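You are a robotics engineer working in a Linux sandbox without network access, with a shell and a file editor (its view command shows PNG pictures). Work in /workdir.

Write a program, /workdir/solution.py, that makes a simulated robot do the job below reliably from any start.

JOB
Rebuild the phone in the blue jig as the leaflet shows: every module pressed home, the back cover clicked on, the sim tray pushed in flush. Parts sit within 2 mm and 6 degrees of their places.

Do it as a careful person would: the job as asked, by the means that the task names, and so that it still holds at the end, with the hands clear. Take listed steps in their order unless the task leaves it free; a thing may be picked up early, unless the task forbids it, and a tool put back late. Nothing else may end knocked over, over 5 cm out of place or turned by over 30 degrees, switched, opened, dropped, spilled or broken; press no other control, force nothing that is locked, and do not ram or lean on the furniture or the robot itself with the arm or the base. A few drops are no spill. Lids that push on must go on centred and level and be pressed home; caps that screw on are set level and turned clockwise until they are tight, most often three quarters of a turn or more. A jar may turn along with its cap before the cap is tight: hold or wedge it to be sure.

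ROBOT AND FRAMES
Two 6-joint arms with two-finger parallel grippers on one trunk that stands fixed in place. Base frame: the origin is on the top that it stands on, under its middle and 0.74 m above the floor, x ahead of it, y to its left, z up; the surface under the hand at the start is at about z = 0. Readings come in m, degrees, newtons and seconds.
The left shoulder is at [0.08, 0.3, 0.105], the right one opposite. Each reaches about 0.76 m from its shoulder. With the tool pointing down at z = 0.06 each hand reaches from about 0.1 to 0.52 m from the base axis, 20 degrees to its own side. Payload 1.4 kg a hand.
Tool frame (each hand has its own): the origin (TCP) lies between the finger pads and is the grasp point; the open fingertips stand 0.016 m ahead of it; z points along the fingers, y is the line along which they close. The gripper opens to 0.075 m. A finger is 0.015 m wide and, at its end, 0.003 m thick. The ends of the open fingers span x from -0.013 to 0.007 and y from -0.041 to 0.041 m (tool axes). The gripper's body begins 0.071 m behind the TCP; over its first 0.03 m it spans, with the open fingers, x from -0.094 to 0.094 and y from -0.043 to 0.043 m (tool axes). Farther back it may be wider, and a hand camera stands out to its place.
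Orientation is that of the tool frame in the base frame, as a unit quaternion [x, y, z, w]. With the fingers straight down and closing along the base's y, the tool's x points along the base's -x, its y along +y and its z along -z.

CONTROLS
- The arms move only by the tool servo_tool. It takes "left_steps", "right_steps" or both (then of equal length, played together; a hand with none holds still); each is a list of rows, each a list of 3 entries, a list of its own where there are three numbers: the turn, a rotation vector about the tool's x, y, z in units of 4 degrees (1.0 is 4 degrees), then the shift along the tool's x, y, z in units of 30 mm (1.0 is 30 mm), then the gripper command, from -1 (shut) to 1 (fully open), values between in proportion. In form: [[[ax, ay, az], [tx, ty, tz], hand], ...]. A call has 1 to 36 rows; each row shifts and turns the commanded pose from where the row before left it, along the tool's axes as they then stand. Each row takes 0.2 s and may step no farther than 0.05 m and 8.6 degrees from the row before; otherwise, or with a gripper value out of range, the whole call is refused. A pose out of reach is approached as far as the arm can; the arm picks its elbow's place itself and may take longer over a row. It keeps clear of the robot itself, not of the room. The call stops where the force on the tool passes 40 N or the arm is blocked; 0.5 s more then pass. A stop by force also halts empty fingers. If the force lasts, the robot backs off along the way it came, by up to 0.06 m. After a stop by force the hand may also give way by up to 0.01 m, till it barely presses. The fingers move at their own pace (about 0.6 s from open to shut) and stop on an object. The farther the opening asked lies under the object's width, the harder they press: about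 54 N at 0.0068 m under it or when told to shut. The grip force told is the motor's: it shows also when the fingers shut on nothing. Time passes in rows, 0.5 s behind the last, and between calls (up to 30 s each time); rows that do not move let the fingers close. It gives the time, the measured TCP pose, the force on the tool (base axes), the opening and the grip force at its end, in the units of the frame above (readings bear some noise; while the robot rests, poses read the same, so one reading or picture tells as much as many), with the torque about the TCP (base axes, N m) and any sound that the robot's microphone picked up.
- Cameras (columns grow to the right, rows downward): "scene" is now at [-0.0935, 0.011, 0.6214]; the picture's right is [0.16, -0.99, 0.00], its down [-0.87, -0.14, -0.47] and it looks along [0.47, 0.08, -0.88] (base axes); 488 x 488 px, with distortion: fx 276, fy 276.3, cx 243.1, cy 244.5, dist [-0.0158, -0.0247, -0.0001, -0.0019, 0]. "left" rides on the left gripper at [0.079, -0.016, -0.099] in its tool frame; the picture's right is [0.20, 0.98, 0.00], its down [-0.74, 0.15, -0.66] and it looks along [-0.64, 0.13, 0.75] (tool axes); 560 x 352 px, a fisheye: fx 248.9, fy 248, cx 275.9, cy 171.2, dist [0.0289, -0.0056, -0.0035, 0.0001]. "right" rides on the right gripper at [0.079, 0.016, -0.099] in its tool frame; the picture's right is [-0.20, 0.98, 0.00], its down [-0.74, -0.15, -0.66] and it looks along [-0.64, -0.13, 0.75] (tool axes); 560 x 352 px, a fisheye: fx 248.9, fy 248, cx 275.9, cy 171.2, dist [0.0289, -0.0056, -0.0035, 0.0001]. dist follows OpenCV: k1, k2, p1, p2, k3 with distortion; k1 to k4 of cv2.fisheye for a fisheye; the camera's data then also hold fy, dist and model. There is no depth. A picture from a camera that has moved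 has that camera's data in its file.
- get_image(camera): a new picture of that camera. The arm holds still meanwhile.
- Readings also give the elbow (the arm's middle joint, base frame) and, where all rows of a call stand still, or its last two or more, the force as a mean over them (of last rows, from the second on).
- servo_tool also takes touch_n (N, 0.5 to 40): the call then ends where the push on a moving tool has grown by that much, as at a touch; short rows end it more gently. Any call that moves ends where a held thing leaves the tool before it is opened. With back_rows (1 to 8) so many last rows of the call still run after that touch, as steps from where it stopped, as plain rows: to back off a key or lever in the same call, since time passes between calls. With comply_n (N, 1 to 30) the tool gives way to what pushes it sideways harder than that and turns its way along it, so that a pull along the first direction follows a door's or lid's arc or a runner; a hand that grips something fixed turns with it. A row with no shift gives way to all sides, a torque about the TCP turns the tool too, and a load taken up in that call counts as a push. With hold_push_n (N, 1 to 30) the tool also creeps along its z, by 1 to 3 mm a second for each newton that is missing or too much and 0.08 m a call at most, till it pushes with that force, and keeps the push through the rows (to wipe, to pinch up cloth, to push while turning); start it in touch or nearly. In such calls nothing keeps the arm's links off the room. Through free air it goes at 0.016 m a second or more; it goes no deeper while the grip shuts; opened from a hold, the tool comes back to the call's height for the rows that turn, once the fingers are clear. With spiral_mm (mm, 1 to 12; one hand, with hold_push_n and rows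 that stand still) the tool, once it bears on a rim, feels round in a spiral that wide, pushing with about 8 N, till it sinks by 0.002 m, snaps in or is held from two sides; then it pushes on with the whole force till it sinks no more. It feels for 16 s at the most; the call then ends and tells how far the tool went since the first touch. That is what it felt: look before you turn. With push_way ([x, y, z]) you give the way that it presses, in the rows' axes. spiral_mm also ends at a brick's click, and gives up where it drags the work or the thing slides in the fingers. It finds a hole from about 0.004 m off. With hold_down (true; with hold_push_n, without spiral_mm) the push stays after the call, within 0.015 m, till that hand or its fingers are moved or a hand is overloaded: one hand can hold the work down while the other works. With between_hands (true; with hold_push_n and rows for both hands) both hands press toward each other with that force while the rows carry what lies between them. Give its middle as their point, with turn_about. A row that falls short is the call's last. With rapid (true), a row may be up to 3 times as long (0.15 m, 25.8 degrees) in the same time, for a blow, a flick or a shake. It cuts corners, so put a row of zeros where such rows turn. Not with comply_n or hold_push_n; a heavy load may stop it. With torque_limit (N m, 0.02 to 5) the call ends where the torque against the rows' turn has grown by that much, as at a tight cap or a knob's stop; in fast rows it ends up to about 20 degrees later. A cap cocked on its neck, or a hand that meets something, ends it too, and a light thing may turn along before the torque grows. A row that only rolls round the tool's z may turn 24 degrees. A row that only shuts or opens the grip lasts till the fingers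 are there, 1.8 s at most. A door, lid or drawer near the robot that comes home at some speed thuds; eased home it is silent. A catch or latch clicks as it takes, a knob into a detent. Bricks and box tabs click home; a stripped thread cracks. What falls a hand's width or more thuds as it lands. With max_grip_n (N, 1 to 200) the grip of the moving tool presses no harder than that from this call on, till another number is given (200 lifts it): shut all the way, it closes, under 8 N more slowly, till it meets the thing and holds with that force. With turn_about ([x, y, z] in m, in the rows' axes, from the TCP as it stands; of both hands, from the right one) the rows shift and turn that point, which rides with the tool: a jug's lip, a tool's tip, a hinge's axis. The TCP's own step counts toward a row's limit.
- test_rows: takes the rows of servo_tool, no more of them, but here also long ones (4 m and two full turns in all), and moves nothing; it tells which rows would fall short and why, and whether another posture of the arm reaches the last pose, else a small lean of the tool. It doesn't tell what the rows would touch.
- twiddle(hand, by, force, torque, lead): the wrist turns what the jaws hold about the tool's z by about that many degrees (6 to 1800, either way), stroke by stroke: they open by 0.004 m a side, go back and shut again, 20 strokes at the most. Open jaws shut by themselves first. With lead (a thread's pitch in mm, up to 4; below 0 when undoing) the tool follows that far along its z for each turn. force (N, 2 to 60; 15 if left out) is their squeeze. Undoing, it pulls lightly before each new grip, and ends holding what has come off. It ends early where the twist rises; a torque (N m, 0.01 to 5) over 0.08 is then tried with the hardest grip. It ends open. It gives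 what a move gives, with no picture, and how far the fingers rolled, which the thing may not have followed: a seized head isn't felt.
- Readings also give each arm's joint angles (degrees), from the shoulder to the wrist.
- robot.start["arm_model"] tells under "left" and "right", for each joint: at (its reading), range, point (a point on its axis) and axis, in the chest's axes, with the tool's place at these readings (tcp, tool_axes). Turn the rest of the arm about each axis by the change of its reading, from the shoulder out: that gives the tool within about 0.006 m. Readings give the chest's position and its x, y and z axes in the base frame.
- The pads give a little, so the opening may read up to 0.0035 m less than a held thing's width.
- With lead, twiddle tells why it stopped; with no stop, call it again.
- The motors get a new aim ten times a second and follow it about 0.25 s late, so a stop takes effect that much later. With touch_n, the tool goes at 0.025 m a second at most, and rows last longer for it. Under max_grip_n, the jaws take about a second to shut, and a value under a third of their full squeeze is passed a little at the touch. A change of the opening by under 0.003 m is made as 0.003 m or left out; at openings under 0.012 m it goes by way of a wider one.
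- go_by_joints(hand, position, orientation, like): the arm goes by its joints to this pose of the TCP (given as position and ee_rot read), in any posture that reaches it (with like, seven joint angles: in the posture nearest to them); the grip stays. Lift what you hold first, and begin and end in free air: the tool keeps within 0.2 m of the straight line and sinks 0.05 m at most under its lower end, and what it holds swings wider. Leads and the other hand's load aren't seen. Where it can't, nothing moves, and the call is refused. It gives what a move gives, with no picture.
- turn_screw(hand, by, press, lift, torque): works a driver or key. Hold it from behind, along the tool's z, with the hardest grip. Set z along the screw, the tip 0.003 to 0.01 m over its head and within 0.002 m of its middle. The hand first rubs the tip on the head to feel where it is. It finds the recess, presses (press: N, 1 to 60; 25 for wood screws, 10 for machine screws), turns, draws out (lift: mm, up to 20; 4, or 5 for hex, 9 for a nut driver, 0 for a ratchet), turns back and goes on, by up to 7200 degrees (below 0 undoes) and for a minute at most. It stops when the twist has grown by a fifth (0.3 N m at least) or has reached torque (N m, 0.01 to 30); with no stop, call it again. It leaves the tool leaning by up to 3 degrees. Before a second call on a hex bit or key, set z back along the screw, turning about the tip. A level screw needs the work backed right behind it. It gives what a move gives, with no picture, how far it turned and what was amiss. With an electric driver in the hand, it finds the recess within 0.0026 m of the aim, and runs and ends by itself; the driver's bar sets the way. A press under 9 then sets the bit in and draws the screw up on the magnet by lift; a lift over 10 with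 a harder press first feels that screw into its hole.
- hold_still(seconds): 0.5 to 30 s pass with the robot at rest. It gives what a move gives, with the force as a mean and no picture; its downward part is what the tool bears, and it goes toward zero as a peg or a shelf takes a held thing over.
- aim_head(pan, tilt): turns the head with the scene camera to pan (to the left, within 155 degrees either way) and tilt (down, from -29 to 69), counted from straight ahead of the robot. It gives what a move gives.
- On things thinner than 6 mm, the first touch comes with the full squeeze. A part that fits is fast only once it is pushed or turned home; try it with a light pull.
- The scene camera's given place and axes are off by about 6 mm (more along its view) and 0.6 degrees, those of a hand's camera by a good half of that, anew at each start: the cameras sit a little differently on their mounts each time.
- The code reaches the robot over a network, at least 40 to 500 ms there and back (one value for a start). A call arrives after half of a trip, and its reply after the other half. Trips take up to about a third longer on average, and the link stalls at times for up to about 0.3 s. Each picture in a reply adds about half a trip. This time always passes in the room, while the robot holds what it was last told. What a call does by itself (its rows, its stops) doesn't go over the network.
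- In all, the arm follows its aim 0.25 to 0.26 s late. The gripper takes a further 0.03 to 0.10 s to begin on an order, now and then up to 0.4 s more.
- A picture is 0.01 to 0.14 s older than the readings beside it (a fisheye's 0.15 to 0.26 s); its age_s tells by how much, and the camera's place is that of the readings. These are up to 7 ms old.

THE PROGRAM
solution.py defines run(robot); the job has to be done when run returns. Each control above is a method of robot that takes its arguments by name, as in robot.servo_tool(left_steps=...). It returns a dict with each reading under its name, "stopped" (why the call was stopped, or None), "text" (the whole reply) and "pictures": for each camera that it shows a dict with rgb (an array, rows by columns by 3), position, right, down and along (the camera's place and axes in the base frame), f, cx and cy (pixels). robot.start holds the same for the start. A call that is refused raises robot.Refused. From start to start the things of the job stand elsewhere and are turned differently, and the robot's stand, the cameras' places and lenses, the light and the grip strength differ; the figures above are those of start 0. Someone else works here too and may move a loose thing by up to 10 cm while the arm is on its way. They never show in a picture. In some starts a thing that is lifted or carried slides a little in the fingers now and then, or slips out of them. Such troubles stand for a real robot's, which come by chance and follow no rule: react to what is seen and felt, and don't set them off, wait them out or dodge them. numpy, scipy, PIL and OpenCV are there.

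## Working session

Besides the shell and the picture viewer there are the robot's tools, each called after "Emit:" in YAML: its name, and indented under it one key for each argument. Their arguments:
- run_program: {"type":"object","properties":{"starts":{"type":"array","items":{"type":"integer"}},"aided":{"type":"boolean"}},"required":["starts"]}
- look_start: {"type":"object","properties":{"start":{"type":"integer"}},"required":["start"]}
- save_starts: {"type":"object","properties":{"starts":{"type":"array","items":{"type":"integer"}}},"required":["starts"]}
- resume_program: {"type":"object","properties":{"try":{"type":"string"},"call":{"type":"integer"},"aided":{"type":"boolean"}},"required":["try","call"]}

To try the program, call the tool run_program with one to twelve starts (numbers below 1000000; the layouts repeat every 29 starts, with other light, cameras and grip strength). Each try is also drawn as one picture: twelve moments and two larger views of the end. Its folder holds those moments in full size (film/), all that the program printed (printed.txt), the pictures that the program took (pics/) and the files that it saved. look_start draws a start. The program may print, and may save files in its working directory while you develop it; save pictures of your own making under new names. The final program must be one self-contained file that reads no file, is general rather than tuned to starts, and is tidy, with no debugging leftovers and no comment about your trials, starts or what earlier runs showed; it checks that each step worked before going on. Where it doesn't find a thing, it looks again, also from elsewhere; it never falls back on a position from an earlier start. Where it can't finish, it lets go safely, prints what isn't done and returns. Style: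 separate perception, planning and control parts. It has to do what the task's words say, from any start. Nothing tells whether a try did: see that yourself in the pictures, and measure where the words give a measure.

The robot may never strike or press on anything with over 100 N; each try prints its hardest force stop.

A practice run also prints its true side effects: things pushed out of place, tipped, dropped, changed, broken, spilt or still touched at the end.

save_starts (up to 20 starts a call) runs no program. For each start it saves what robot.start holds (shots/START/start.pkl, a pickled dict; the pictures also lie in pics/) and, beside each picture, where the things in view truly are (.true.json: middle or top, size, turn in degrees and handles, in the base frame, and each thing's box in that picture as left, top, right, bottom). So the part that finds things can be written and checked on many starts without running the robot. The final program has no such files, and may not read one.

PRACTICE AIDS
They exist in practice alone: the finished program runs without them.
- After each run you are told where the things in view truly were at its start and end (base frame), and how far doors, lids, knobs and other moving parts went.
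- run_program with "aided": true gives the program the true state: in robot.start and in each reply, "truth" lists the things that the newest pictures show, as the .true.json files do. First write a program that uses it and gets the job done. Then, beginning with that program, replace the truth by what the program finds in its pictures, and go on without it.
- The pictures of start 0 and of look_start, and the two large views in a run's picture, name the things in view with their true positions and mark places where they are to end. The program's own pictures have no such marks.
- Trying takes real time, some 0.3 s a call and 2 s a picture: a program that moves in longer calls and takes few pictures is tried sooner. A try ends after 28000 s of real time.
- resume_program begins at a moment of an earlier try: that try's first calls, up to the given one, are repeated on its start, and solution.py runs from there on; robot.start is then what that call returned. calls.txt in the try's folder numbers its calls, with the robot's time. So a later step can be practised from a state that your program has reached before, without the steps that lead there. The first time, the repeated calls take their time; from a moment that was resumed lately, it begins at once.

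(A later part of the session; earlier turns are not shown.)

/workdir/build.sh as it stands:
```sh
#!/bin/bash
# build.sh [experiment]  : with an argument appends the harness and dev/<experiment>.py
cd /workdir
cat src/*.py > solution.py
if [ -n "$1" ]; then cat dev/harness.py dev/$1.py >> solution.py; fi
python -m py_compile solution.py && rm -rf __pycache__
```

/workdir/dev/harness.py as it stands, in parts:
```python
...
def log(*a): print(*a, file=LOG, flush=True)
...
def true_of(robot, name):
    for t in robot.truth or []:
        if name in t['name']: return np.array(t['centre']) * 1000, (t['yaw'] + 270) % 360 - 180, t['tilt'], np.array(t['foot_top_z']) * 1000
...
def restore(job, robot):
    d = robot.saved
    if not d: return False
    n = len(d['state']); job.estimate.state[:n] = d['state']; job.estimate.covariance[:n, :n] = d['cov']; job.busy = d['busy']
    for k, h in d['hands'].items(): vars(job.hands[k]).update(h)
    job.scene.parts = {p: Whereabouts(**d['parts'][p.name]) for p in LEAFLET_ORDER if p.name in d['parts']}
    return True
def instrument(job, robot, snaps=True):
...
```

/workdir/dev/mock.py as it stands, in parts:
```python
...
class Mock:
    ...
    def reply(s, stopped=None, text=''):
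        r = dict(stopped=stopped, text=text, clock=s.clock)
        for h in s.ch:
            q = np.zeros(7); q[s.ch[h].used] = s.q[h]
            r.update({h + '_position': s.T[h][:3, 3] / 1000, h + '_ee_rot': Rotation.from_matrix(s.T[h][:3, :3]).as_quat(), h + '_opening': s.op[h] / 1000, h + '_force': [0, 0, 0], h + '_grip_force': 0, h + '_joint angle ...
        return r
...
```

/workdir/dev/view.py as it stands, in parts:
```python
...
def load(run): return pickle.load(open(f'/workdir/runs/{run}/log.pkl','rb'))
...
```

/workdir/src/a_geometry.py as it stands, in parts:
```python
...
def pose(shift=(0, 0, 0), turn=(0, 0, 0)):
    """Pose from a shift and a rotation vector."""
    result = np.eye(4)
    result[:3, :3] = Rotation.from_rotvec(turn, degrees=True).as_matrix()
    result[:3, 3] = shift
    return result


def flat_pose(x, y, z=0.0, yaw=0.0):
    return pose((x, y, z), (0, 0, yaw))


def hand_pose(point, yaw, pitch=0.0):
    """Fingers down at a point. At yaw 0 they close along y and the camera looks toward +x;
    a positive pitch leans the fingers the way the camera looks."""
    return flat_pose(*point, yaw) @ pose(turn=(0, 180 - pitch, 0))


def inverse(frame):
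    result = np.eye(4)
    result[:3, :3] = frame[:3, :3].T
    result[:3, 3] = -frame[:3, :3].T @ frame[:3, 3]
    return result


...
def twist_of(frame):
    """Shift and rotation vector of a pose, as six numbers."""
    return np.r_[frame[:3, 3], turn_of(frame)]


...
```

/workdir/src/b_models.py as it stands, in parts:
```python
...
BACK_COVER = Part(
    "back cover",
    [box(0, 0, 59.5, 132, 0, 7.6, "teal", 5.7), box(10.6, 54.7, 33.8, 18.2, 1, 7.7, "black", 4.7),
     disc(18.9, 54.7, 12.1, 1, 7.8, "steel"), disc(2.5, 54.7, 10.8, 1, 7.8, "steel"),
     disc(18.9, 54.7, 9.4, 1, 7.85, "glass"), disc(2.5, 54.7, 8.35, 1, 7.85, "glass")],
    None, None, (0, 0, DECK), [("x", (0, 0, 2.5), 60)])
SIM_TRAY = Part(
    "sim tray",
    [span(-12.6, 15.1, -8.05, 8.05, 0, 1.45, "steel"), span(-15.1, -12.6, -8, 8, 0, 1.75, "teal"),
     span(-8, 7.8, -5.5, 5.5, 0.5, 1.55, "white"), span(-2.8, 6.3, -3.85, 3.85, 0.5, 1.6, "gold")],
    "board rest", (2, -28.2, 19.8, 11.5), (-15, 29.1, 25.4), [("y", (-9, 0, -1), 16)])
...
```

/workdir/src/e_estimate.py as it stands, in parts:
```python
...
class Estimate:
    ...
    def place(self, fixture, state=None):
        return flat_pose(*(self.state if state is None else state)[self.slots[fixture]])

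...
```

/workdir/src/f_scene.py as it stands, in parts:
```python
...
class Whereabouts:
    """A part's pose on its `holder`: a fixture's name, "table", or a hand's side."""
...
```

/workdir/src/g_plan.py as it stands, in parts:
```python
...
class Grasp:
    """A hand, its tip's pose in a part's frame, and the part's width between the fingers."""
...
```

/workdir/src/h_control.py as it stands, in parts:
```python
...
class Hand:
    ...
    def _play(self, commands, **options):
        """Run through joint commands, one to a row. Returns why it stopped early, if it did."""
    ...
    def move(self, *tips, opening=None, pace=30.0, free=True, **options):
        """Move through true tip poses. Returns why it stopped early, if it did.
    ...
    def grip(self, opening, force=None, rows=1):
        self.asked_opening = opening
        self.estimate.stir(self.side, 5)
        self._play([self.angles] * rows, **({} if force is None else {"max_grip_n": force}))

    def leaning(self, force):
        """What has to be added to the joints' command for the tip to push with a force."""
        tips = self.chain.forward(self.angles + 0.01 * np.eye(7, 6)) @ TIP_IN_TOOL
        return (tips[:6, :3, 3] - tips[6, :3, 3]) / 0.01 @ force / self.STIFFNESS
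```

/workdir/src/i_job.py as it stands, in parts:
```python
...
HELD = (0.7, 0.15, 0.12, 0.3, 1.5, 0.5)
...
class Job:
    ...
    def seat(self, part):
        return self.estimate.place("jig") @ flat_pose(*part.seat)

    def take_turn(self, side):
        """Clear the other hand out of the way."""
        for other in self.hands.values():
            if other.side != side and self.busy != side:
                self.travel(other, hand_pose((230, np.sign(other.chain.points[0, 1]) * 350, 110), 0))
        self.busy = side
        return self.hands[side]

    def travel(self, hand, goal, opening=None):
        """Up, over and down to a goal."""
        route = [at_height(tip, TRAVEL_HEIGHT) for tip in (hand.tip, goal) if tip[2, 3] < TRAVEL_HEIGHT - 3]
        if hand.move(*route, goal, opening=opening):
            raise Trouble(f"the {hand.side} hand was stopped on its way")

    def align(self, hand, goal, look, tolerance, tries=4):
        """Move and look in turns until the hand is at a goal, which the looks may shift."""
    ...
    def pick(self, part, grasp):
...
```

```bash
cd /workdir && cat runs/018_start1/log.txt | cut -c1-190; ls runs/018_start1 runs/018_start1/pics | head -60
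```

```text
cover [426.87  38.55   0.     0.     0.     0.68] 0.9343496561050415
== @614 choose back cover
   #615 servo right rows 16  t=767.6 F=[1.0, 0.5, -0.1] op=75.0 gf=0.0 
   #616 test every row is in reach
Grasp(side='left', pose=array([[-0. ,  1. ,  0. ,  0. ],
       [ 1. ,  0. , -0. ,  0. ],
       [-0. ,  0. , -1. ,  2.5],
       [ 0. ,  0. ,  0. ,  1. ]]), width=60, cost=np.float64(8.37670833260827))
   #617 servo left rows 14  t=771.5 F=[-3.3, 4.2, -1.2] op=75.0 gf=0.0 
   #618 picture 178 left
L178 bac m0.85 s2.8 jump [ 0.4 -1.6 -0.8] tip [  5.7 -13.4  52.7]
   #619 servo left rows 3  t=774.0 F=[3.0, -2.0, -0.1] op=75.0 gf=0.1 
   #620 picture 179 left
L179 bac m0.87 s3.1 jump [-0.5  0.1 -0.7] tip [-1.1  0.3 15.3]
   #621 servo left rows 4  t=776.2 F=[-0.5, 0.0, 1.2] op=75.0 gf=0.1 
   #622 servo left rows 2  t=777.4 F=[1.1, -0.8, -0.9] op=75.0 gf=0.0 
   #623 picture 180 left
L180 bac m0.86 s1.8 jump [-0.5 -0.2 -0.1] tip [-0.6 -0.4  2.5]
before [-0.6  -0.42 -0.05 -0.14  0.28  0.03]
   #624 servo left rows 4 {'max_grip_n': 15} t=779.8 F=[-3.8, 2.9, 0.4] op=59.5 gf=12.6 
opening 59.5
geo [-0.57 -0.3  -0.03 -0.06  0.37 -0.16]
   #625 picture 181 left
L181 bac m0.87 s2.8 jump [0.4 0.  0.2] tip [ 0.1 -0.5  2.7]
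vis [ 0.03 -0.45  0.24 -0.02  0.6  -0.19]
   #626 servo left rows 3  t=781.9 F=[0.2, 0.4, -0.2] op=59.5 gf=12.4 
== @626 place  back cover left yaw -90 pitch -0 cost 8.4
   #627 servo left rows 8  t=784.3 F=[1.0, -0.5, -1.1] op=59.5 gf=12.2 
   #628 picture 182 left
L182 jig m0.79 s1.6 jump [ 1.2  0.1 -0. ] tip [-0.3  0.2 43.6] | m0.82 e0.59 px5203 rel [-0.9  0.4 11.7  1.2  0.1 -0.4] grip [ 0.2 -0.5  2.7]
drop 1.2 hover 4.5
   #629 servo left rows 2  t=786.9 F=[0.7, -1.1, -0.4] op=59.5 gf=12.0 
   #630 picture 183 left
L183 jig m0.80 s1.9 jump [-0.2 -0.4 -0.1] tip [ 0.3 -0.9 41.4] | m0.81 e0.60 px5203 rel [-0.4 -0.7  9.3  0.9 -0.4 -0.6] grip [ 0.3 -0.5  2.7]
   #631 servo left rows 3  t=789.3 F=[0.6, -0.5, 0.2] op=59.5 gf=12.0 
   #632 servo left rows 2  t=790.5 F=[-0.6, 0.5, -0.3] op=59.5 gf=12.5 
   #633 servo left rows 2  t=791.7 F=[-0.8, 1.1, -0.8] op=59.5 gf=12.4 
   #634 picture 184 left
L184 jig m0.77 s1.3 jump [ 0.3  0.1 -0.1] tip [ 0.2 -0.1 35.2] | m0.82 e0.56 px5242 rel [-0.3  0.4  3.6  1.  -0.1 -0.2] grip [ 0.3 -0.5  2.7]
   #635 servo left rows 4  t=794.5 F=[-1.2, -0.5, 2.4] op=59.5 gf=12.1 
   #636 servo left rows 3  t=795.9 F=[0.1, 0.3, 0.8] op=59.5 gf=11.8 
   #637 servo left rows 3  t=797.2 F=[-0.1, -0.7, 0.1] op=59.5 gf=11.9 
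   #638 picture 185 left
L185 jig m0.78 s1.1 jump [-0.3 -0.  -0.2] tip [ 0.7 -0.3 33.3] | m0.83 e0.54 px5257 rel [ 0.1  0.2  1.7  0.9 -0.1 -0.1] grip [ 0.4 -0.6  2.8]
landed [0.25 0.27 1.31]
   #639 servo left rows 2  t=799.5 F=[0.7, -1.0, -0.7] op=59.5 gf=11.8 
   #640 servo left rows 2  t=800.7 F=[0.2, 0.2, -0.3] op=59.5 gf=12.6 
   #641 picture 186 left
L186 jig m0.78 s1.2 jump [-0.  -0.2 -0.2] tip [ 0.5 -0.8 35.4] | m0.81 e0.54 px5235 rel [ 0.1 -0.5  3.5  0.9 -0.  -0.1] grip [ 0.3 -0.5  2.7]
   #642 servo left rows 4  t=803.4 F=[1.0, -1.3, 2.3] op=59.5 gf=11.8 
   #643 servo left rows 3  t=804.8 F=[-4.3, 3.8, -0.1] op=59.5 gf=11.8 
   #644 picture 187 left
L187 jig m0.78 s1.5 jump [0.2 0.2 0.1] tip [ 0.6 -0.7 32.7] | m0.83 e0.50 px5241 rel [ 0.2 -0.3  1.5  0.6 -0.3 -0.2] grip [ 0.3 -0.4  2.7]
landed [ 0.3  -0.28  0.81]
   #645 servo left rows 1  t=806.9 F=[-1.2, 1.4, -0.6] op=64.4 gf=0.1 
   #646 servo left rows 3  t=808.3 F=[-0.4, -0.5, 0.0] op=64.4 gf=0.1 
   #647 picture 188 left
L188 jig m0.78 s1.3 jump [ 0.2  0.2 -0.1] tip [ 1.5 -1.3 45.7] | m0.80 e0.52 px5939 rel [ 0.4 -0.1  2.1  0.3  0.1  0. ]
TRUE (array([319.,  20.,  33.]), 0.0, 0, array([29., 36.]))
== @647 press  back cover left yaw -90 pitch -0 cost 8.4 
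   #648 servo left rows 2  t=811.5 F=[-3.2, 4.2, -0.7] op=40.5 gf=0.0 
   #649 servo left rows 2  t=812.7 F=[2.6, -3.8, -0.4] op=22.4 gf=0.0 
   #650 picture 189 left
L189 jig m0.82 s1.5 jump [-0.  -0.5 -0.4] tip [ 0.  -0.9 38.9]
   #651 servo left rows 3  t=814.9 F=[1.5, -0.4, 2.3] op=0.0 gf=22.1 
   #652 servo left rows 3  t=816.2 F=[2.3, -1.8, 2.6] op=0.0 gf=22.0 
PRESS 0 tip [-0.4  0.6 -0.3 -0.2 -0.  -0.1] F [ 2.3 -1.8  2.6] None
   #653 servo left rows 3  t=817.6 F=[-0.8, -0.4, 7.2] op=0.0 gf=22.2 
   #654 servo left rows 3  t=819.0 F=[-0.4, 0.4, 10.4] op=0.0 gf=22.2 
   #655 servo left rows 3  t=820.4 F=[0.6, -1.2, 14.3] op=0.0 gf=21.9 
   #656 servo left rows 3  t=821.8 F=[-0.6, -0.9, 17.1] op=0.0 gf=22.0 
   #657 servo left rows 3  t=823.1 F=[0.4, -3.6, 21.0] op=0.0 gf=21.6 
   #658 servo left rows 3  t=824.5 F=[-0.6, -2.4, 23.0] op=0.0 gf=21.9 NOTE ['heard: snap']
PRESS 26 tip [ 2.2 -0.7  6.   0.   1.1  0.1] F [-0.6 -2.4 23. ] snap
   #659 servo left rows 5  t=826.3 F=[-1.4, 0.0, 0.1] op=0.0 gf=21.8 
PRESS end tip [ 0.4  0.3  1.  -0.2  0.6  0.1]
   #660 servo left rows 3  t=827.7 F=[-0.1, -0.7, -0.4] op=0.0 gf=22.1 
   #661 servo left rows 1  t=829.2 F=[4.0, -4.9, 1.5] op=68.0 gf=0.1 
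   #662 picture 190 left
L190 jig m0.81 s2.1 jump [-0.8  0.7 -0.2] tip [ 0.8  0.5 52.1] | m0.82 e0.52 px5688 rel [-0.1  0.2  1.2  0.3 -0.1 -0. ]
TRUE (array([318.,  20.,  31.]), 0.0, 0, array([28., 35.]))
   #663 servo left rows 16  t=834.4 F=[0.1, -1.2, -0.2] op=75.0 gf=0.1 
   #664 picture 191 left
L191 jig m0.73 s1.4 jump [-0.9  0.2 -0.1] tip [-45.5  28.4  51. ] | m0.87 e0.62 px3921 rel [-1.2  0.2  0.7  0.1 -0.5 -0.1]
   #665 servo left rows 4  t=837.0 F=[-0.5, -1.4, -0.7] op=75.0 gf=0.0 
   #666 picture 192 left
L192 jig m0.67 s1.3 jump [-0.1  0.2 -0.3] tip [-55.1  29.6  35.3] | m0.80 e0.58 px2974 rel [-2.   0.2  0.1  0.1 -0.4  0.2]
== @666 end
runs/018_start1:
L178.png
L179.png
L180.png
L181.png
L182.png
L183.png
L184.png
L185.png
L186.png
L187.png
L188.png
L190.png
L191.png
L192.png
calls.txt
film
film.png
log.txt
pics
printed.txt
rec.pkl
solution.py
states.pkl

runs/018_start1/pics:
670_right.json
670_right.png
674_left.json
674_left.png
676_left.json
676_left.png
679_left.json
679_left.png
681_left.json
681_left.png
684_left.json
684_left.png
687_left.json
687_left.png
691_left.json
691_left.png
695_left.json
695_left.png
698_left.json
698_left.png
701_left.json
701_left.png
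704_left.json
704_left.png
707_left.json
707_left.png
720_left.json
720_left.png
722_left.json
722_left.png
724_left.json
724_left.png
```

View /workdir/runs/018_start1/film.png

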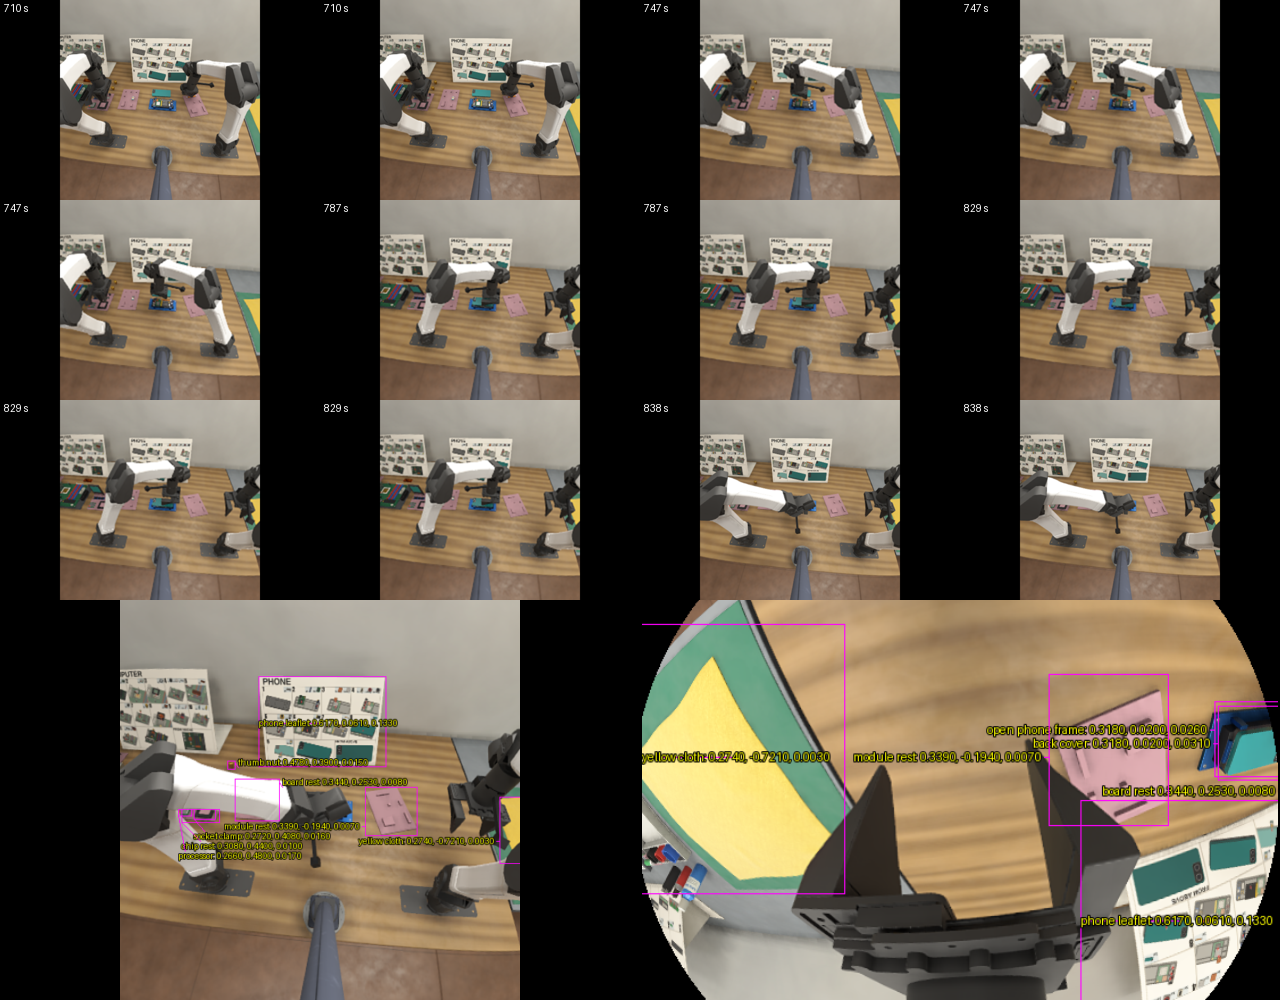

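```bash
cd /workdir && python - <<'EOF'
import cv2, numpy as np
a=cv2.imread('runs/018_start1/pics/722_left.png'); b=cv2.imread('runs/018_start1/pics/724_left.png')
g=lambda x: ((x/255.)**0.7*255).astype(np.uint8)
a=g(a)[::-1,::-1]; b=g(b)[::-1,::-1]
im=np.vstack([a[60:260,150:430],b[60:260,150:430]])
cv2.imwrite('pics/a.png', cv2.resize(im,None,fx=3,fy=3,interpolation=cv2.INTER_CUBIC))
EOF
```

```text
(no output)
```

View /workdir/pics/a.png

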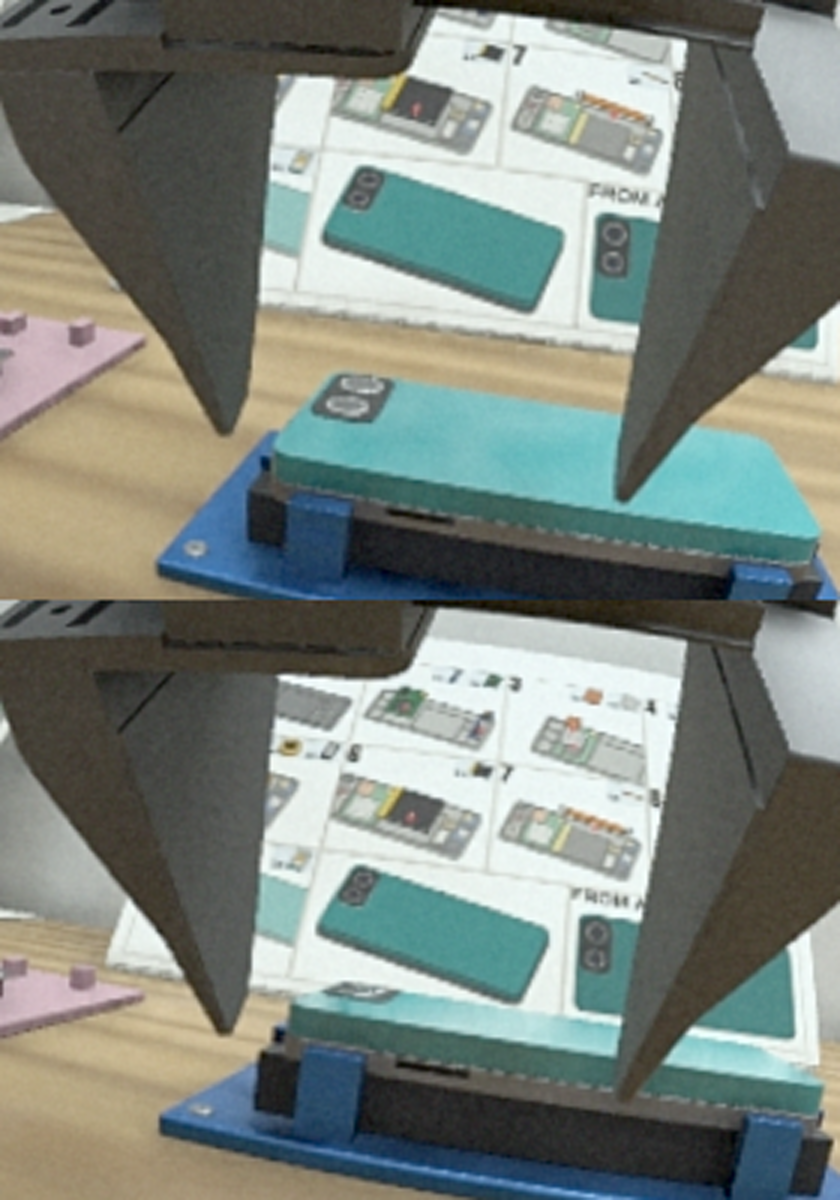

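```bash
cd /workdir && cat > dev/exp9.py <<'EOF'
def main(robot):
    job = Job(robot); instrument(job, robot); restore(job, robot); E = job.estimate; S = job.scene
    S.parts[BACK_COVER] = Whereabouts('jig', flat_pose(*BACK_COVER.seat))
    part = SIM_TRAY
    g = Grasp('left', hand_pose((-10, 0, -0.8), 0, 30), 16, 0)
    h = job.take_turn('left')
    job.pick(part, g); log('TRUE', true_of(robot, part.name))
    where = S.parts[part]
    log('grip', twist_of(inverse(where.pose) @ inverse(g.pose)))
    goal = lambda out: job.seat(part) @ pose((-30.1 - out, 0, 0)) @ inverse(where.pose)
    job.travel(h, goal(10))
    job.mark(); 
    look = lambda: S.look(h, 'jig', part, HELD)
    look()
    job.align(h, lambda: goal(3), look, (0.6, 0.5))
    job.mark()
    for out in (0, -3, -6, -9, -12):
        h.move(goal(out), pace=2, free=False); look(); log('TRUE', true_of(robot, part.name))
Job.mark = lambda self: None
EOF
echo "018_start1 666" > dev/resume.txt; ./build.sh exp9
```

```text
(no output)
```

Emit:
resume_program:
  try: "018_start1"
  call: 666
  aided: true

```text
start 1: the program ran to its end; ended at 870 s after 26 calls; force stops 0; side effects: phone sim is still touched; picture: runs/019_start1/film.png
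truly, at the start (base frame, m): earpiece middle [0.404, 0.253, 0.017], turned -88.0 degrees; vibration motor middle [0.353, -0.192, 0.017], turned -74.0 degrees; phone battery middle [0.288, -0.184, 0.017], turned -74.0 degrees; loaded sim tray middle [0.347, 0.225, 0.015], turned -88.0 degrees; main board middle [0.299, 0.282, 0.016], turned -88.0 degrees; shield plate middle [0.29, 0.224, 0.015], turned -88.0 degrees; radio shield middle [0.406, 0.215, 0.015], turned -88.0 degrees; large camera middle [0.361, 0.29, 0.018], turned -88.0 degrees; small camera middle [0.403, 0.291, 0.018], turned -88.0 degrees; port board middle [0.307, -0.247, 0.016], turned -74.0 degrees; loudspeaker middle [0.364, -0.231, 0.017], turned -74.0 degrees; link strip middle [0.395, -0.174, 0.017], turned -74.0 degrees; back cover middle [0.416, 0.036, 0.004], turned -89.0 degrees; board rest middle [0.344, 0.253, 0.008], turned -88.0 degrees; thumb nut middle [0.418, 0.39, 0.015], turned 90.0 degrees; beeper middle [0.362, 0.394, 0.014], turned -90.0 degrees
truly, at the end (base frame, m): loaded sim tray middle [0.286, 0.048, 0.025], turned -89.0 degrees; back cover middle [0.318, 0.02, 0.031], turned -90.0 degrees; open phone frame middle [0.318, 0.02, 0.026], turned -90.0 degrees; board rest middle [0.344, 0.253, 0.008], turned -88.0 degrees; module rest middle [0.339, -0.194, 0.007], turned -74.0 degrees; phone leaflet middle [0.617, 0.061, 0.133], turned -85.0 degrees; coin battery middle [0.332, 0.394, 0.016], turned -90.0 degrees; beeper middle [0.362, 0.394, 0.014], turned -90.0 degrees; socket clamp middle [0.272, 0.408, 0.016], turned -90.0 degrees; thumb nut middle [0.418, 0.39, 0.015], turned 90.0 degrees; yellow cloth middle [0.274, -0.721, 0.003], its own corners [[0.094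, -0.567, 0.003], [0.12, -0.888, 0.003], [0.443, -0.869, 0.003], [0.417, -0.547, 0.003]], 100% lying open; chip rest middle [0.308, 0.44, 0.01], turned -90.0 degrees; thumb nut middle [0.478, 0.39, 0.015], turned 90.0 degrees; flash drive middle [0.324, 0.458, 0.016], turned -90.0 degrees; processor middle [0.266, 0.48, 0.017], turned -90.0 degrees; hard disk middle [0.36, 0.47, 0.056], turned 0.0 degrees
```

```bash
cd /workdir && cat runs/019_start1/log.txt | cut -c1-190; python - <<'EOF'
import cv2, numpy as np, glob
fs=sorted(glob.glob('/workdir/runs/019_start1/L*.png'))
ims=[cv2.imread(f) for f in fs]
W=max(i.shape[1] for i in ims); H=max(i.shape[0] for i in ims)
ims=[cv2.copyMakeBorder(i,0,H-i.shape[0],0,W-i.shape[1],cv2.BORDER_CONSTANT) for i in ims]
if len(ims)%2: ims.append(ims[0]*0)
cv2.imwrite('/workdir/pics/a.png', np.vstack([np.hstack(ims[i:i+2]) for i in range(0,len(ims),2)]))
EOF
```

```text
== @666 pick sim tray left yaw 0 pitch -30 cost 0.0
   #667 servo left rows 9  t=840.8 F=[-1.1, -1.0, -1.4] op=42.0 gf=0.0 
   #668 picture 193 left
L193 boa m0.72 s3.1 jump [ 0.9 -0.6  0.1] tip [ -6.8 -29.3  52.5] | m0.93 e0.76 px1018 rel [-0.6 -0.5  0.   0.  -0.  -0. ]
   #669 servo left rows 3  t=842.9 F=[0.5, 0.0, 0.2] op=23.9 gf=0.0 
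   #670 picture 194 left
L194 boa m0.76 s3.2 jump [ 0.6 -0.1 -0.5] tip [ -8.4 -28.4  20.9] | m0.89 e0.65 px922 rel [-1.1 -0.5 -0.  -0.  -0.  -0.1]
   #671 servo left rows 3  t=845.0 F=[-3.0, 0.5, 0.3] op=23.9 gf=0.0 
   #672 servo left rows 2  t=846.2 F=[0.2, -0.7, 0.6] op=23.9 gf=0.1 
   #673 picture 195 left
L195 boa m0.74 s0.7 jump [ 0.1 -0.1 -0.1] tip [ -8.8 -29.2  13.5] | m0.85 e0.57 px862 rel [-1.1 -0.4 -0.  -0.  -0.   0. ]
   #674 servo left rows 4 {'max_grip_n': 15} t=848.6 F=[-0.3, 0.2, -0.5] op=15.4 gf=10.0 
   #675 picture 196 left
L196 boa m0.75 s1.2 jump [0.  0.2 0.2] tip [ -8.8 -29.3  13.5] | m0.86 e0.39 px475 rel [-0.8 -1.  -0.  -0.  -0.  -0.2]
   #676 servo left rows 4  t=851.1 F=[-0.5, -0.5, -1.2] op=15.4 gf=9.6 
TRUE (array([348., 224.,  27.]), 2.0, 0, array([26., 27.]))
grip [ 0.01 -0.08  0.32 -0.01  0.01  0.17]
   #677 servo left rows 10  t=853.9 F=[1.2, -1.2, 0.9] op=15.4 gf=10.0 
== @677 mark
   #678 picture 197 left
L197 jig m0.75 s2.6 jump [-0.9  0.4 -0.2] tip [-66.   29.7  24. ] | m0.89 e0.83 px480 rel [-41.2   0.7  -0.8  -0.2   0.4   0.1] grip [-10.1  -0.1  -0.5]
   #679 servo left rows 3  t=856.0 F=[-0.8, 1.8, 0.8] op=15.4 gf=10.2 
   #680 servo left rows 2  t=857.2 F=[-0.1, -1.8, 0.3] op=15.4 gf=10.1 
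   #681 servo left rows 2  t=858.4 F=[-0.1, 0.2, 0.2] op=15.4 gf=9.9 
   #682 picture 198 left
L198 jig m0.74 s1.2 jump [ 0.1 -0.3  0.4] tip [-58.1  29.   25.1] | m0.87 e0.71 px486 rel [-32.8  -0.1   0.3  -0.2  -0.2   0.3] grip [-10.5  -0.   -0.4]
== @682 mark
   #683 servo left rows 3  t=860.6 F=[-1.2, 0.9, 0.1] op=15.4 gf=9.5 
   #684 picture 199 left
L199 jig m0.75 s0.9 jump [ 0.1  0.2 -0. ] tip [-55.6  28.8  25. ] | m0.90 e0.73 px464 rel [-29.2  -0.1   0.   -0.3  -0.4   0.3] grip [-11.3  -0.   -0.4]
TRUE (array([276.,  49.,  25.]), 1.0, 2, array([24., 26.]))
   #685 servo left rows 3  t=862.8 F=[-2.0, 0.3, -0.6] op=15.4 gf=10.4 
   #686 picture 200 left
L200 jig m0.75 s0.9 jump [ 0.1 -0.2  0.1] tip [-53.3  29.1  25.2] | m0.92 e0.86 px444 rel [-26.8   0.1   0.3  -0.   -0.3   0.4] grip [-11.5  -0.1  -0.3]
TRUE (array([278.,  49.,  25.]), 1.0, 2, array([24., 26.]))
   #687 servo left rows 3  t=865.0 F=[0.8, 0.4, -0.1] op=15.4 gf=9.8 
   #688 picture 201 left
L201 jig m0.75 s1.5 jump [-0.3  0.3 -0.2] tip [-50.3  29.3  25.2] | m0.92 e0.86 px425 rel [-23.5   0.3   0.2  -0.1  -1.3  -0.1] grip [-11.9  -0.1  -0. ]
TRUE (array([281.,  49.,  25.]), 1.0, 2, array([24., 26.]))
   #689 servo left rows 3  t=867.2 F=[-0.4, 1.2, 0.3] op=15.4 gf=9.6 
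   #690 picture 202 left
L202 jig m0.74 s1.2 jump [ 0.3 -0.1  0.2] tip [-47.4  28.7  25.9] | m0.91 e0.76 px391 rel [-20.5  -0.3   0.5  -0.   -0.    0.1] grip [-11.8  -0.1   0. ]
TRUE (array([284.,  49.,  25.]), 1.0, 1, array([24., 26.]))
   #691 servo left rows 3  t=869.3 F=[-1.3, 2.0, 0.4] op=15.4 gf=9.9 
   #692 picture 203 left
L203 jig m0.73 s1.1 jump [-0.3 -0.1 -0.1] tip [-45.   28.6  25.8] | m0.92 e0.64 px367 rel [-18.1  -0.5   0.4   0.2  -0.7   0.2] grip [-11.9  -0.    0.2]
TRUE (array([286.,  48.,  25.]), 1.0, 1, array([24., 26.]))
== @692 end
```

View /workdir/pics/a.png

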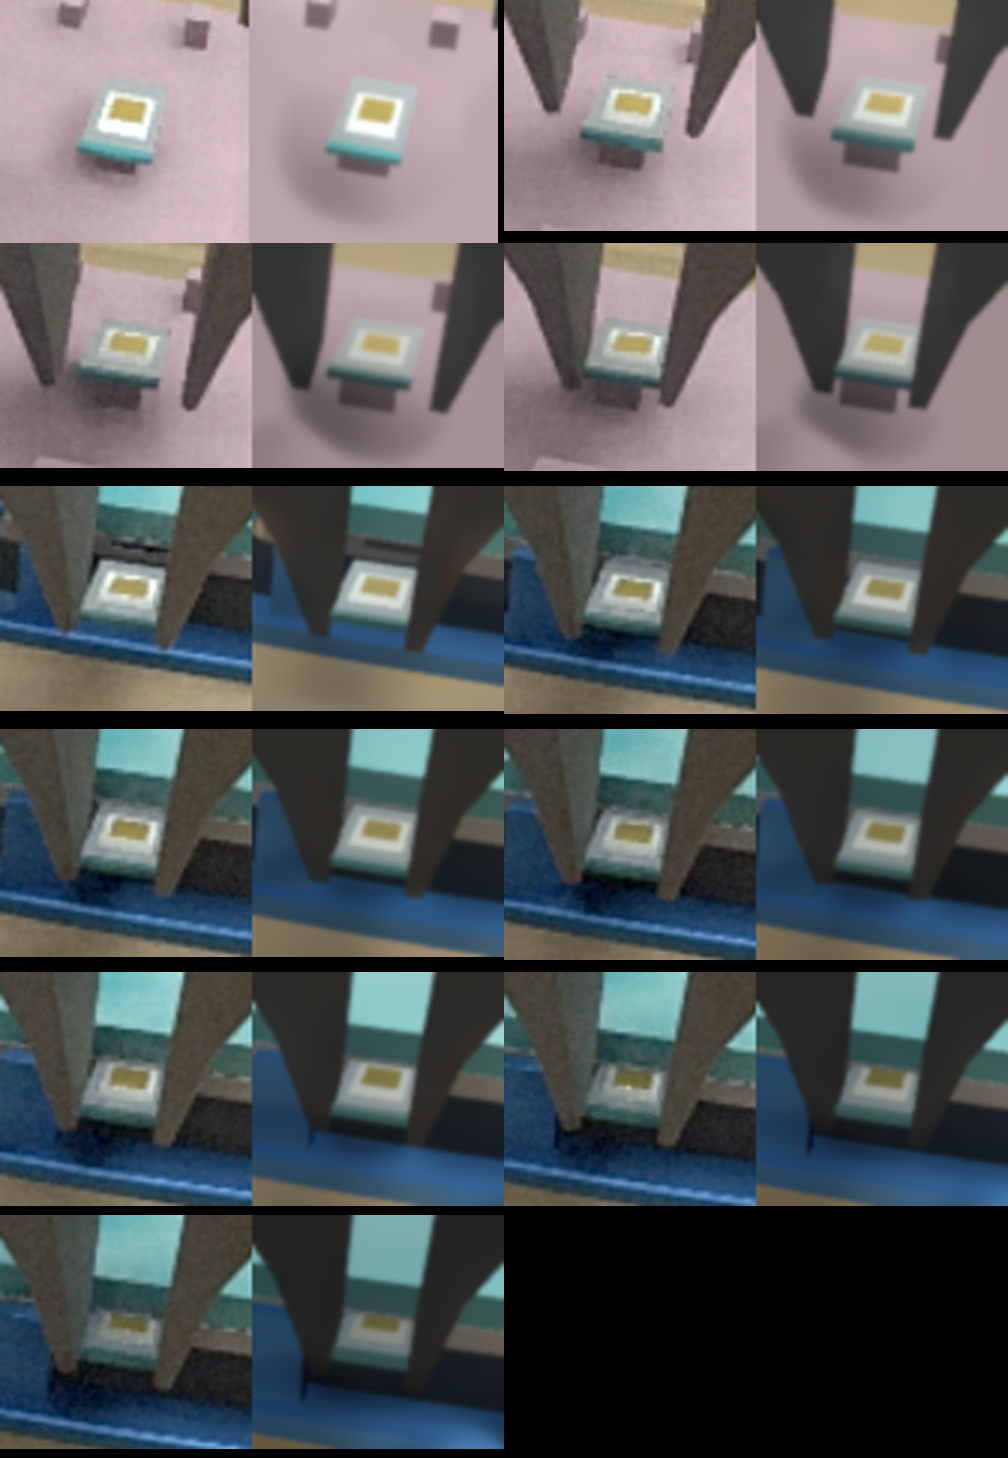

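```bash
cd /workdir && cat > dev/exp10.py <<'EOF'
def main(robot):
    job = Job(robot); instrument(job, robot); restore(job, robot); E = job.estimate; S = job.scene
    part = SIM_TRAY
    h = job.take_turn('left')
    S.parts[part] = Whereabouts('jig', inverse(E.place('jig')) @ h.tip @ S.parts[part].pose)
    h.grip(20)
    h.move(pose((-22, 0, 0)) @ h.tip, pace=6)
    SLIDING = (3, 0.3, 0.1, 0.3, 1, 1)
    S.look(h, 'jig', part, SLIDING); log('TRUE', true_of(robot, part.name))
    pitch = 48
    def goal(out): return E.place('jig') @ hand_pose((-30 - out, 29.1, 26), 0, pitch) @ pose((6, 0, 0))
    h.move(goal(24), opening=0)
    job.mark()
    job.align(h, lambda: goal(21), lambda: S.look(h, 'jig', part, SLIDING), (1, 1))
    for out in (14, 10, 6, 3, 0, -2):
        h.move(goal(out), pace=2, free=False); log('out', out, twist_of(inverse(E.place('jig')) @ h.tip @ pose((-6, 0, 0)))[:3], 'TRUE', true_of(robot, part.name))
    base = h.angles + h.slack
    for force in (0, 4, 8, 12, 16, 20):
        command = base + h.leaning((force, 0, 0))
        h._play(list(np.linspace(h.angles + h.slack, command, 3)[1:]) + [command])
        log('force', force, twist_of(inverse(E.place('jig')) @ h.tip @ pose((-6, 0, 0)))[:3], 'TRUE', true_of(robot, part.name), true_of(robot, 'phone frame'))
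        if 'heard' in h.reply['text']: break
    h._play(list(np.linspace(h.angles + h.slack, base, 5)[1:]) + [base])
    h.move(goal(15), opening=40, pace=6)
    S.parts[part] = Whereabouts('jig', flat_pose(*part.seat))
    S.look(h, 'jig', part, SLIDING); log('TRUE', true_of(robot, part.name))
    h.move(E.place('jig') @ hand_pose((-30, 29, 45), 0, 0), opening=60)
    S.look(h, 'jig', part, SLIDING); log('TRUE', true_of(robot, part.name))
Job.mark = lambda self: None
EOF
echo "019_start1 692" > dev/resume.txt; ./build.sh exp10
```

```text
(no output)
```

Emit:
resume_program:
  try: "019_start1"
  call: 692
  aided: true

```text
start 1: the program ran to its end; ended at 906 s after 25 calls; force stops 0; side effects: none; picture: runs/020_start1/film.png
truly, at the start (base frame, m): earpiece middle [0.404, 0.253, 0.017], turned -88.0 degrees; vibration motor middle [0.353, -0.192, 0.017], turned -74.0 degrees; phone battery middle [0.288, -0.184, 0.017], turned -74.0 degrees; loaded sim tray middle [0.347, 0.225, 0.015], turned -88.0 degrees; main board middle [0.299, 0.282, 0.016], turned -88.0 degrees; shield plate middle [0.29, 0.224, 0.015], turned -88.0 degrees; radio shield middle [0.406, 0.215, 0.015], turned -88.0 degrees; large camera middle [0.361, 0.29, 0.018], turned -88.0 degrees; small camera middle [0.403, 0.291, 0.018], turned -88.0 degrees; port board middle [0.307, -0.247, 0.016], turned -74.0 degrees; loudspeaker middle [0.364, -0.231, 0.017], turned -74.0 degrees; link strip middle [0.395, -0.174, 0.017], turned -74.0 degrees; back cover middle [0.416, 0.036, 0.004], turned -89.0 degrees; board rest middle [0.344, 0.253, 0.008], turned -88.0 degrees; thumb nut middle [0.418, 0.39, 0.015], turned 90.0 degrees; beeper middle [0.362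, 0.394, 0.014], turned -90.0 degrees
truly, at the end (base frame, m): back cover middle [0.318, 0.02, 0.031], turned -90.0 degrees; open phone frame middle [0.318, 0.02, 0.026], turned -90.0 degrees; board rest middle [0.344, 0.253, 0.008], turned -88.0 degrees; module rest middle [0.339, -0.194, 0.007], turned -74.0 degrees; phone leaflet middle [0.617, 0.061, 0.133], turned -85.0 degrees; coin battery middle [0.332, 0.394, 0.016], turned -90.0 degrees; beeper middle [0.362, 0.394, 0.014], turned -90.0 degrees; socket clamp middle [0.272, 0.408, 0.016], turned -90.0 degrees; thumb nut middle [0.418, 0.39, 0.015], turned 90.0 degrees; yellow cloth middle [0.274, -0.721, 0.003], its own corners [[0.094, -0.567, 0.003], [0.12, -0.888, 0.003], [0.443, -0.869, 0.003], [0.417, -0.547, 0.003]], 100% lying open; thumb nut middle [0.478, 0.39, 0.015], turned 90.0 degrees; chip rest middle [0.308, 0.44, 0.01], turned -90.0 degrees; flash drive middle [0.324, 0.458, 0.016], turned -90.0 degrees; hard disk middle [0.36, 0.47, 0.056], turned 0.0 degrees; processor middle [0.266, 0.48, 0.017], turned -90.0 degrees
```

```bash
cd /workdir && cat runs/020_start1/log.txt | cut -c1-190; cat > dev/sheet.py <<'EOF'
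import cv2, numpy as np, glob, sys
run=sys.argv[1]; cols=int(sys.argv[2]); sel=sys.argv[3:]
fs=sorted(glob.glob('/workdir/runs/%s/L*.png'%run)) if not sel else ['/workdir/runs/%s/L%03d.png'%(run,int(n)) for n in sel]
ims=[cv2.putText(cv2.imread(f),f[-8:-4],(3,14),0,0.5,(0,255,255)) for f in fs]
W=max(i.shape[1] for i in ims); H=max(i.shape[0] for i in ims)
ims=[cv2.copyMakeBorder(i,0,H-i.shape[0],0,W-i.shape[1],cv2.BORDER_CONSTANT) for i in ims]
while len(ims)%cols: ims.append(ims[0]*0)
cv2.imwrite('/workdir/pics/a.png', np.vstack([np.hstack(ims[i:i+cols]) for i in range(0,len(ims),cols)]))
EOF
python dev/sheet.py 020_start1 2
```

```text
   #693 servo left rows 1  t=872.2 F=[-0.6, -0.1, -1.1] op=20.3 gf=0.0 
   #694 servo left rows 5  t=874.0 F=[0.5, -1.7, 1.0] op=20.3 gf=0.1 
   #695 picture 204 left
L204 jig m0.77 s1.9 jump [-0.4  0.3  0.1] tip [-67.   28.2  26.9] | m0.94 e0.71 px501 rel [-19.2  -0.6   0.3   0.2  -0.6   0.4]
TRUE (array([286.,  48.,  25.]), 1.0, 3, array([24., 27.]))
   #696 servo left rows 4  t=876.5 F=[-0.8, 0.1, 0.2] op=0.0 gf=3.5 
== @696 mark
   #697 servo left rows 2  t=877.6 F=[-0.9, -0.6, 0.3] op=0.0 gf=2.7 
   #698 servo left rows 2  t=878.8 F=[-0.9, -0.4, 0.7] op=0.0 gf=2.5 
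   #699 servo left rows 2  t=880.0 F=[-1.0, 1.0, -0.2] op=0.0 gf=2.8 
   #700 picture 205 left
L205 jig m0.72 s1.6 jump [-0.   0.3 -0.1] tip [-54.9  29.9  21.5] | m0.82 e0.47 px69 rel [-19.3  -0.5   0.3   0.2  -0.6   0.2]
   #701 servo left rows 5  t=882.6 F=[-0.1, 0.8, -0.1] op=0.0 gf=3.1 
out 14 [-44.41  28.84  26.61] TRUE (array([289.,  48.,  25.]), 1.0, 2, array([24., 27.]))
   #702 servo left rows 4  t=884.2 F=[-3.4, 0.8, 3.1] op=0.0 gf=2.1 
out 10 [-42.54  30.16  25.83] TRUE (array([289.,  48.,  25.]), 0.0, 3, array([24., 27.]))
   #703 servo left rows 5  t=886.0 F=[-1.3, 0.0, 1.1] op=0.0 gf=2.1 
out 6 [-36.84  27.96  27.75] TRUE (array([294.,  49.,  25.]), 2.0, 0, array([25., 26.]))
   #704 servo left rows 4  t=887.5 F=[-1.2, 1.0, 1.6] op=0.0 gf=2.9 
out 3 [-33.43  27.82  27.78] TRUE (array([299.,  49.,  25.]), 0.0, 1, array([24., 27.]))
   #705 servo left rows 4  t=889.1 F=[-1.6, 1.7, 0.6] op=0.0 gf=2.4 
out 0 [-31.03  28.81  26.92] TRUE (array([302.,  49.,  25.]), 0.0, 0, array([25., 26.]))
   #706 servo left rows 3  t=890.5 F=[-2.0, 1.0, 1.1] op=0.0 gf=2.9 
out -2 [-30.31  28.94  25.16] TRUE (array([304.,  49.,  25.]), 0.0, 0, array([25., 26.]))
   #707 servo left rows 3  t=891.9 F=[-1.5, 1.1, 1.3] op=0.0 gf=3.0 
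force 0 [-30.31  28.94  25.16] TRUE (array([304.,  49.,  25.]), 0.0, 0, array([25., 26.])) (array([318.,  20.,  26.]), 0.0, 0, array([22., 30.]))
   #708 servo left rows 3  t=893.3 F=[-4.3, -0.6, 0.8] op=0.0 gf=2.4 
force 4 [-29.01  30.35  24.26] TRUE (array([304.,  49.,  25.]), 0.0, 0, array([25., 26.])) (array([318.,  20.,  26.]), 0.0, 0, array([22., 30.]))
   #709 servo left rows 3  t=894.7 F=[-6.1, 0.4, 0.6] op=0.0 gf=2.8 
force 8 [-28.73  29.06  24.38] TRUE (array([304.,  49.,  25.]), 0.0, 0, array([25., 26.])) (array([318.,  20.,  26.]), 0.0, 0, array([22., 30.]))
   #710 servo left rows 3  t=896.1 F=[-7.5, -0.6, 1.0] op=0.0 gf=3.0 
force 12 [-28.02  31.33  24.96] TRUE (array([304.,  49.,  25.]), 0.0, 0, array([25., 26.])) (array([318.,  20.,  26.]), 0.0, 0, array([22., 30.]))
   #711 servo left rows 3  t=897.5 F=[-11.0, 0.6, 0.0] op=0.0 gf=3.0 
force 16 [-27.38  31.47  25.09] TRUE (array([304.,  49.,  25.]), 0.0, 0, array([25., 26.])) (array([318.,  20.,  26.]), 0.0, 0, array([22., 30.]))
   #712 servo left rows 3  t=898.8 F=[-11.7, 0.0, 0.3] op=0.0 gf=3.3 
force 20 [-27.09  32.33  25.35] TRUE (array([304.,  49.,  25.]), 0.0, 0, array([25., 26.])) (array([318.,  20.,  26.]), 0.0, 0, array([22., 30.]))
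   #713 servo left rows 5  t=900.6 F=[0.1, -1.1, 2.1] op=0.0 gf=2.8 
   #714 servo left rows 4  t=902.2 F=[1.6, -0.5, -0.5] op=40.1 gf=0.0 
   #715 picture 206 left
L206 jig m0.70 s1.7 jump [ 0.2  0.4 -0.4] tip [-48.6  28.7  22. ] | m0.61 e0.35 px303 rel [-5.4 -0.1 -0.1  0.  -1.3  0.3]
TRUE (array([304.,  49.,  25.]), 0.0, 0, array([25., 26.]))
   #716 servo left rows 8  t=905.4 F=[-1.3, 0.8, -1.0] op=60.0 gf=0.0 
   #717 picture 207 left
L207 jig m0.85 s2.8 jump [ 0.6  0.1 -0.5] tip [-29.2  28.4  45.1] | m0.00 e0.45 px0 rel [-0.  0.  0.  0. -0.  0.]
TRUE None
== @717 end
```

View /workdir/pics/a.png

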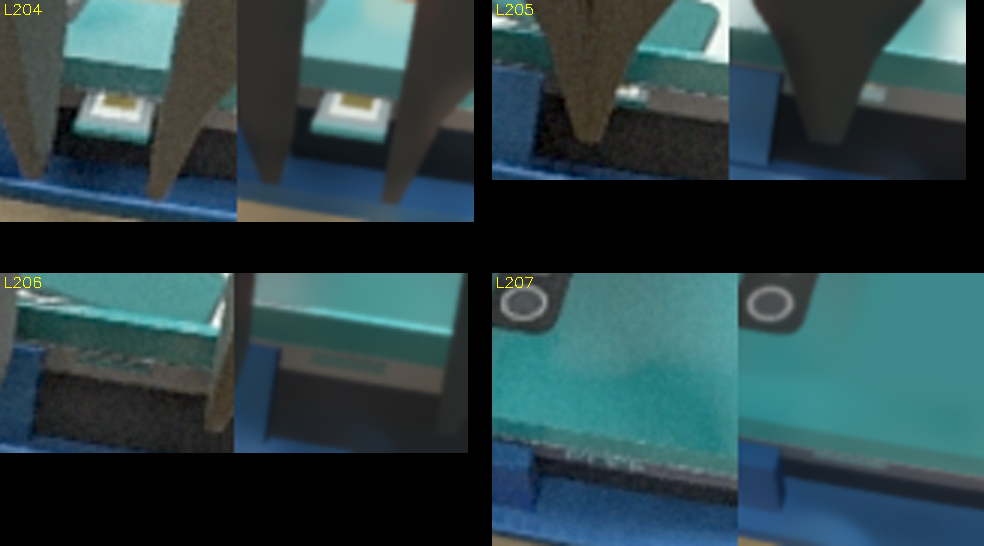

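```bash
cd /workdir
python - <<'EOF'
import json, glob, numpy as np, cv2
tiles=[]
for s in range(20):
    things={}
    for f in glob.glob('/workdir/shots/%d/pics/*.true.json'%s):
        for t in json.load(open(f))['things']: things[(t['name'],tuple(t.get('centre',[0])))]=t
    im=np.full((330,500,3),255,np.uint8)
    P=lambda x,y:(int(250-y*0.5),int(320-x*0.5))
    for (n,_),t in things.items():
        if 'size' not in t or 'centre' not in t: continue
        c=np.array(t['centre'])*1000; sz=np.array(t['size'])*1000; a=np.radians(t.get('yaw',0))
        R=np.array([[np.cos(a),-np.sin(a)],[np.sin(a),np.cos(a)]])
        if 'frame' in n: sz=np.array([180,83.5,0])
        pts=np.array([P(*(c[:2]+R@(sz[:2]*q/2))) for q in np.array([[1,1],[1,-1],[-1,-1],[-1,1]])])
        col=(160,160,0) if 'cover' in n else (255,0,0) if 'frame' in n else (180,100,255) if n in('board rest','module rest') else (0,0,0) if 'leaflet' in n else (150,150,150)
        cv2.polylines(im,[pts],True,col,2 if 'cover' in n else 1)
        if 'cover' in n: cv2.putText(im,'%d: %d'%(s,(t['yaw']+270)%360-180),(5,320),0,0.6,(0,0,200),2)
    for p in ((80,300),(80,-300),(0,0)): cv2.circle(im,P(*p),25,(0,0,0),1)
    cv2.rectangle(im,(0,0),(499,329),(0,0,0))
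    tiles.append(im)
cv2.imwrite('/workdir/pics/a.png',np.vstack([np.hstack(tiles[i:i+4]) for i in range(0,20,4)]))
EOF
```

```text
(no output)
```

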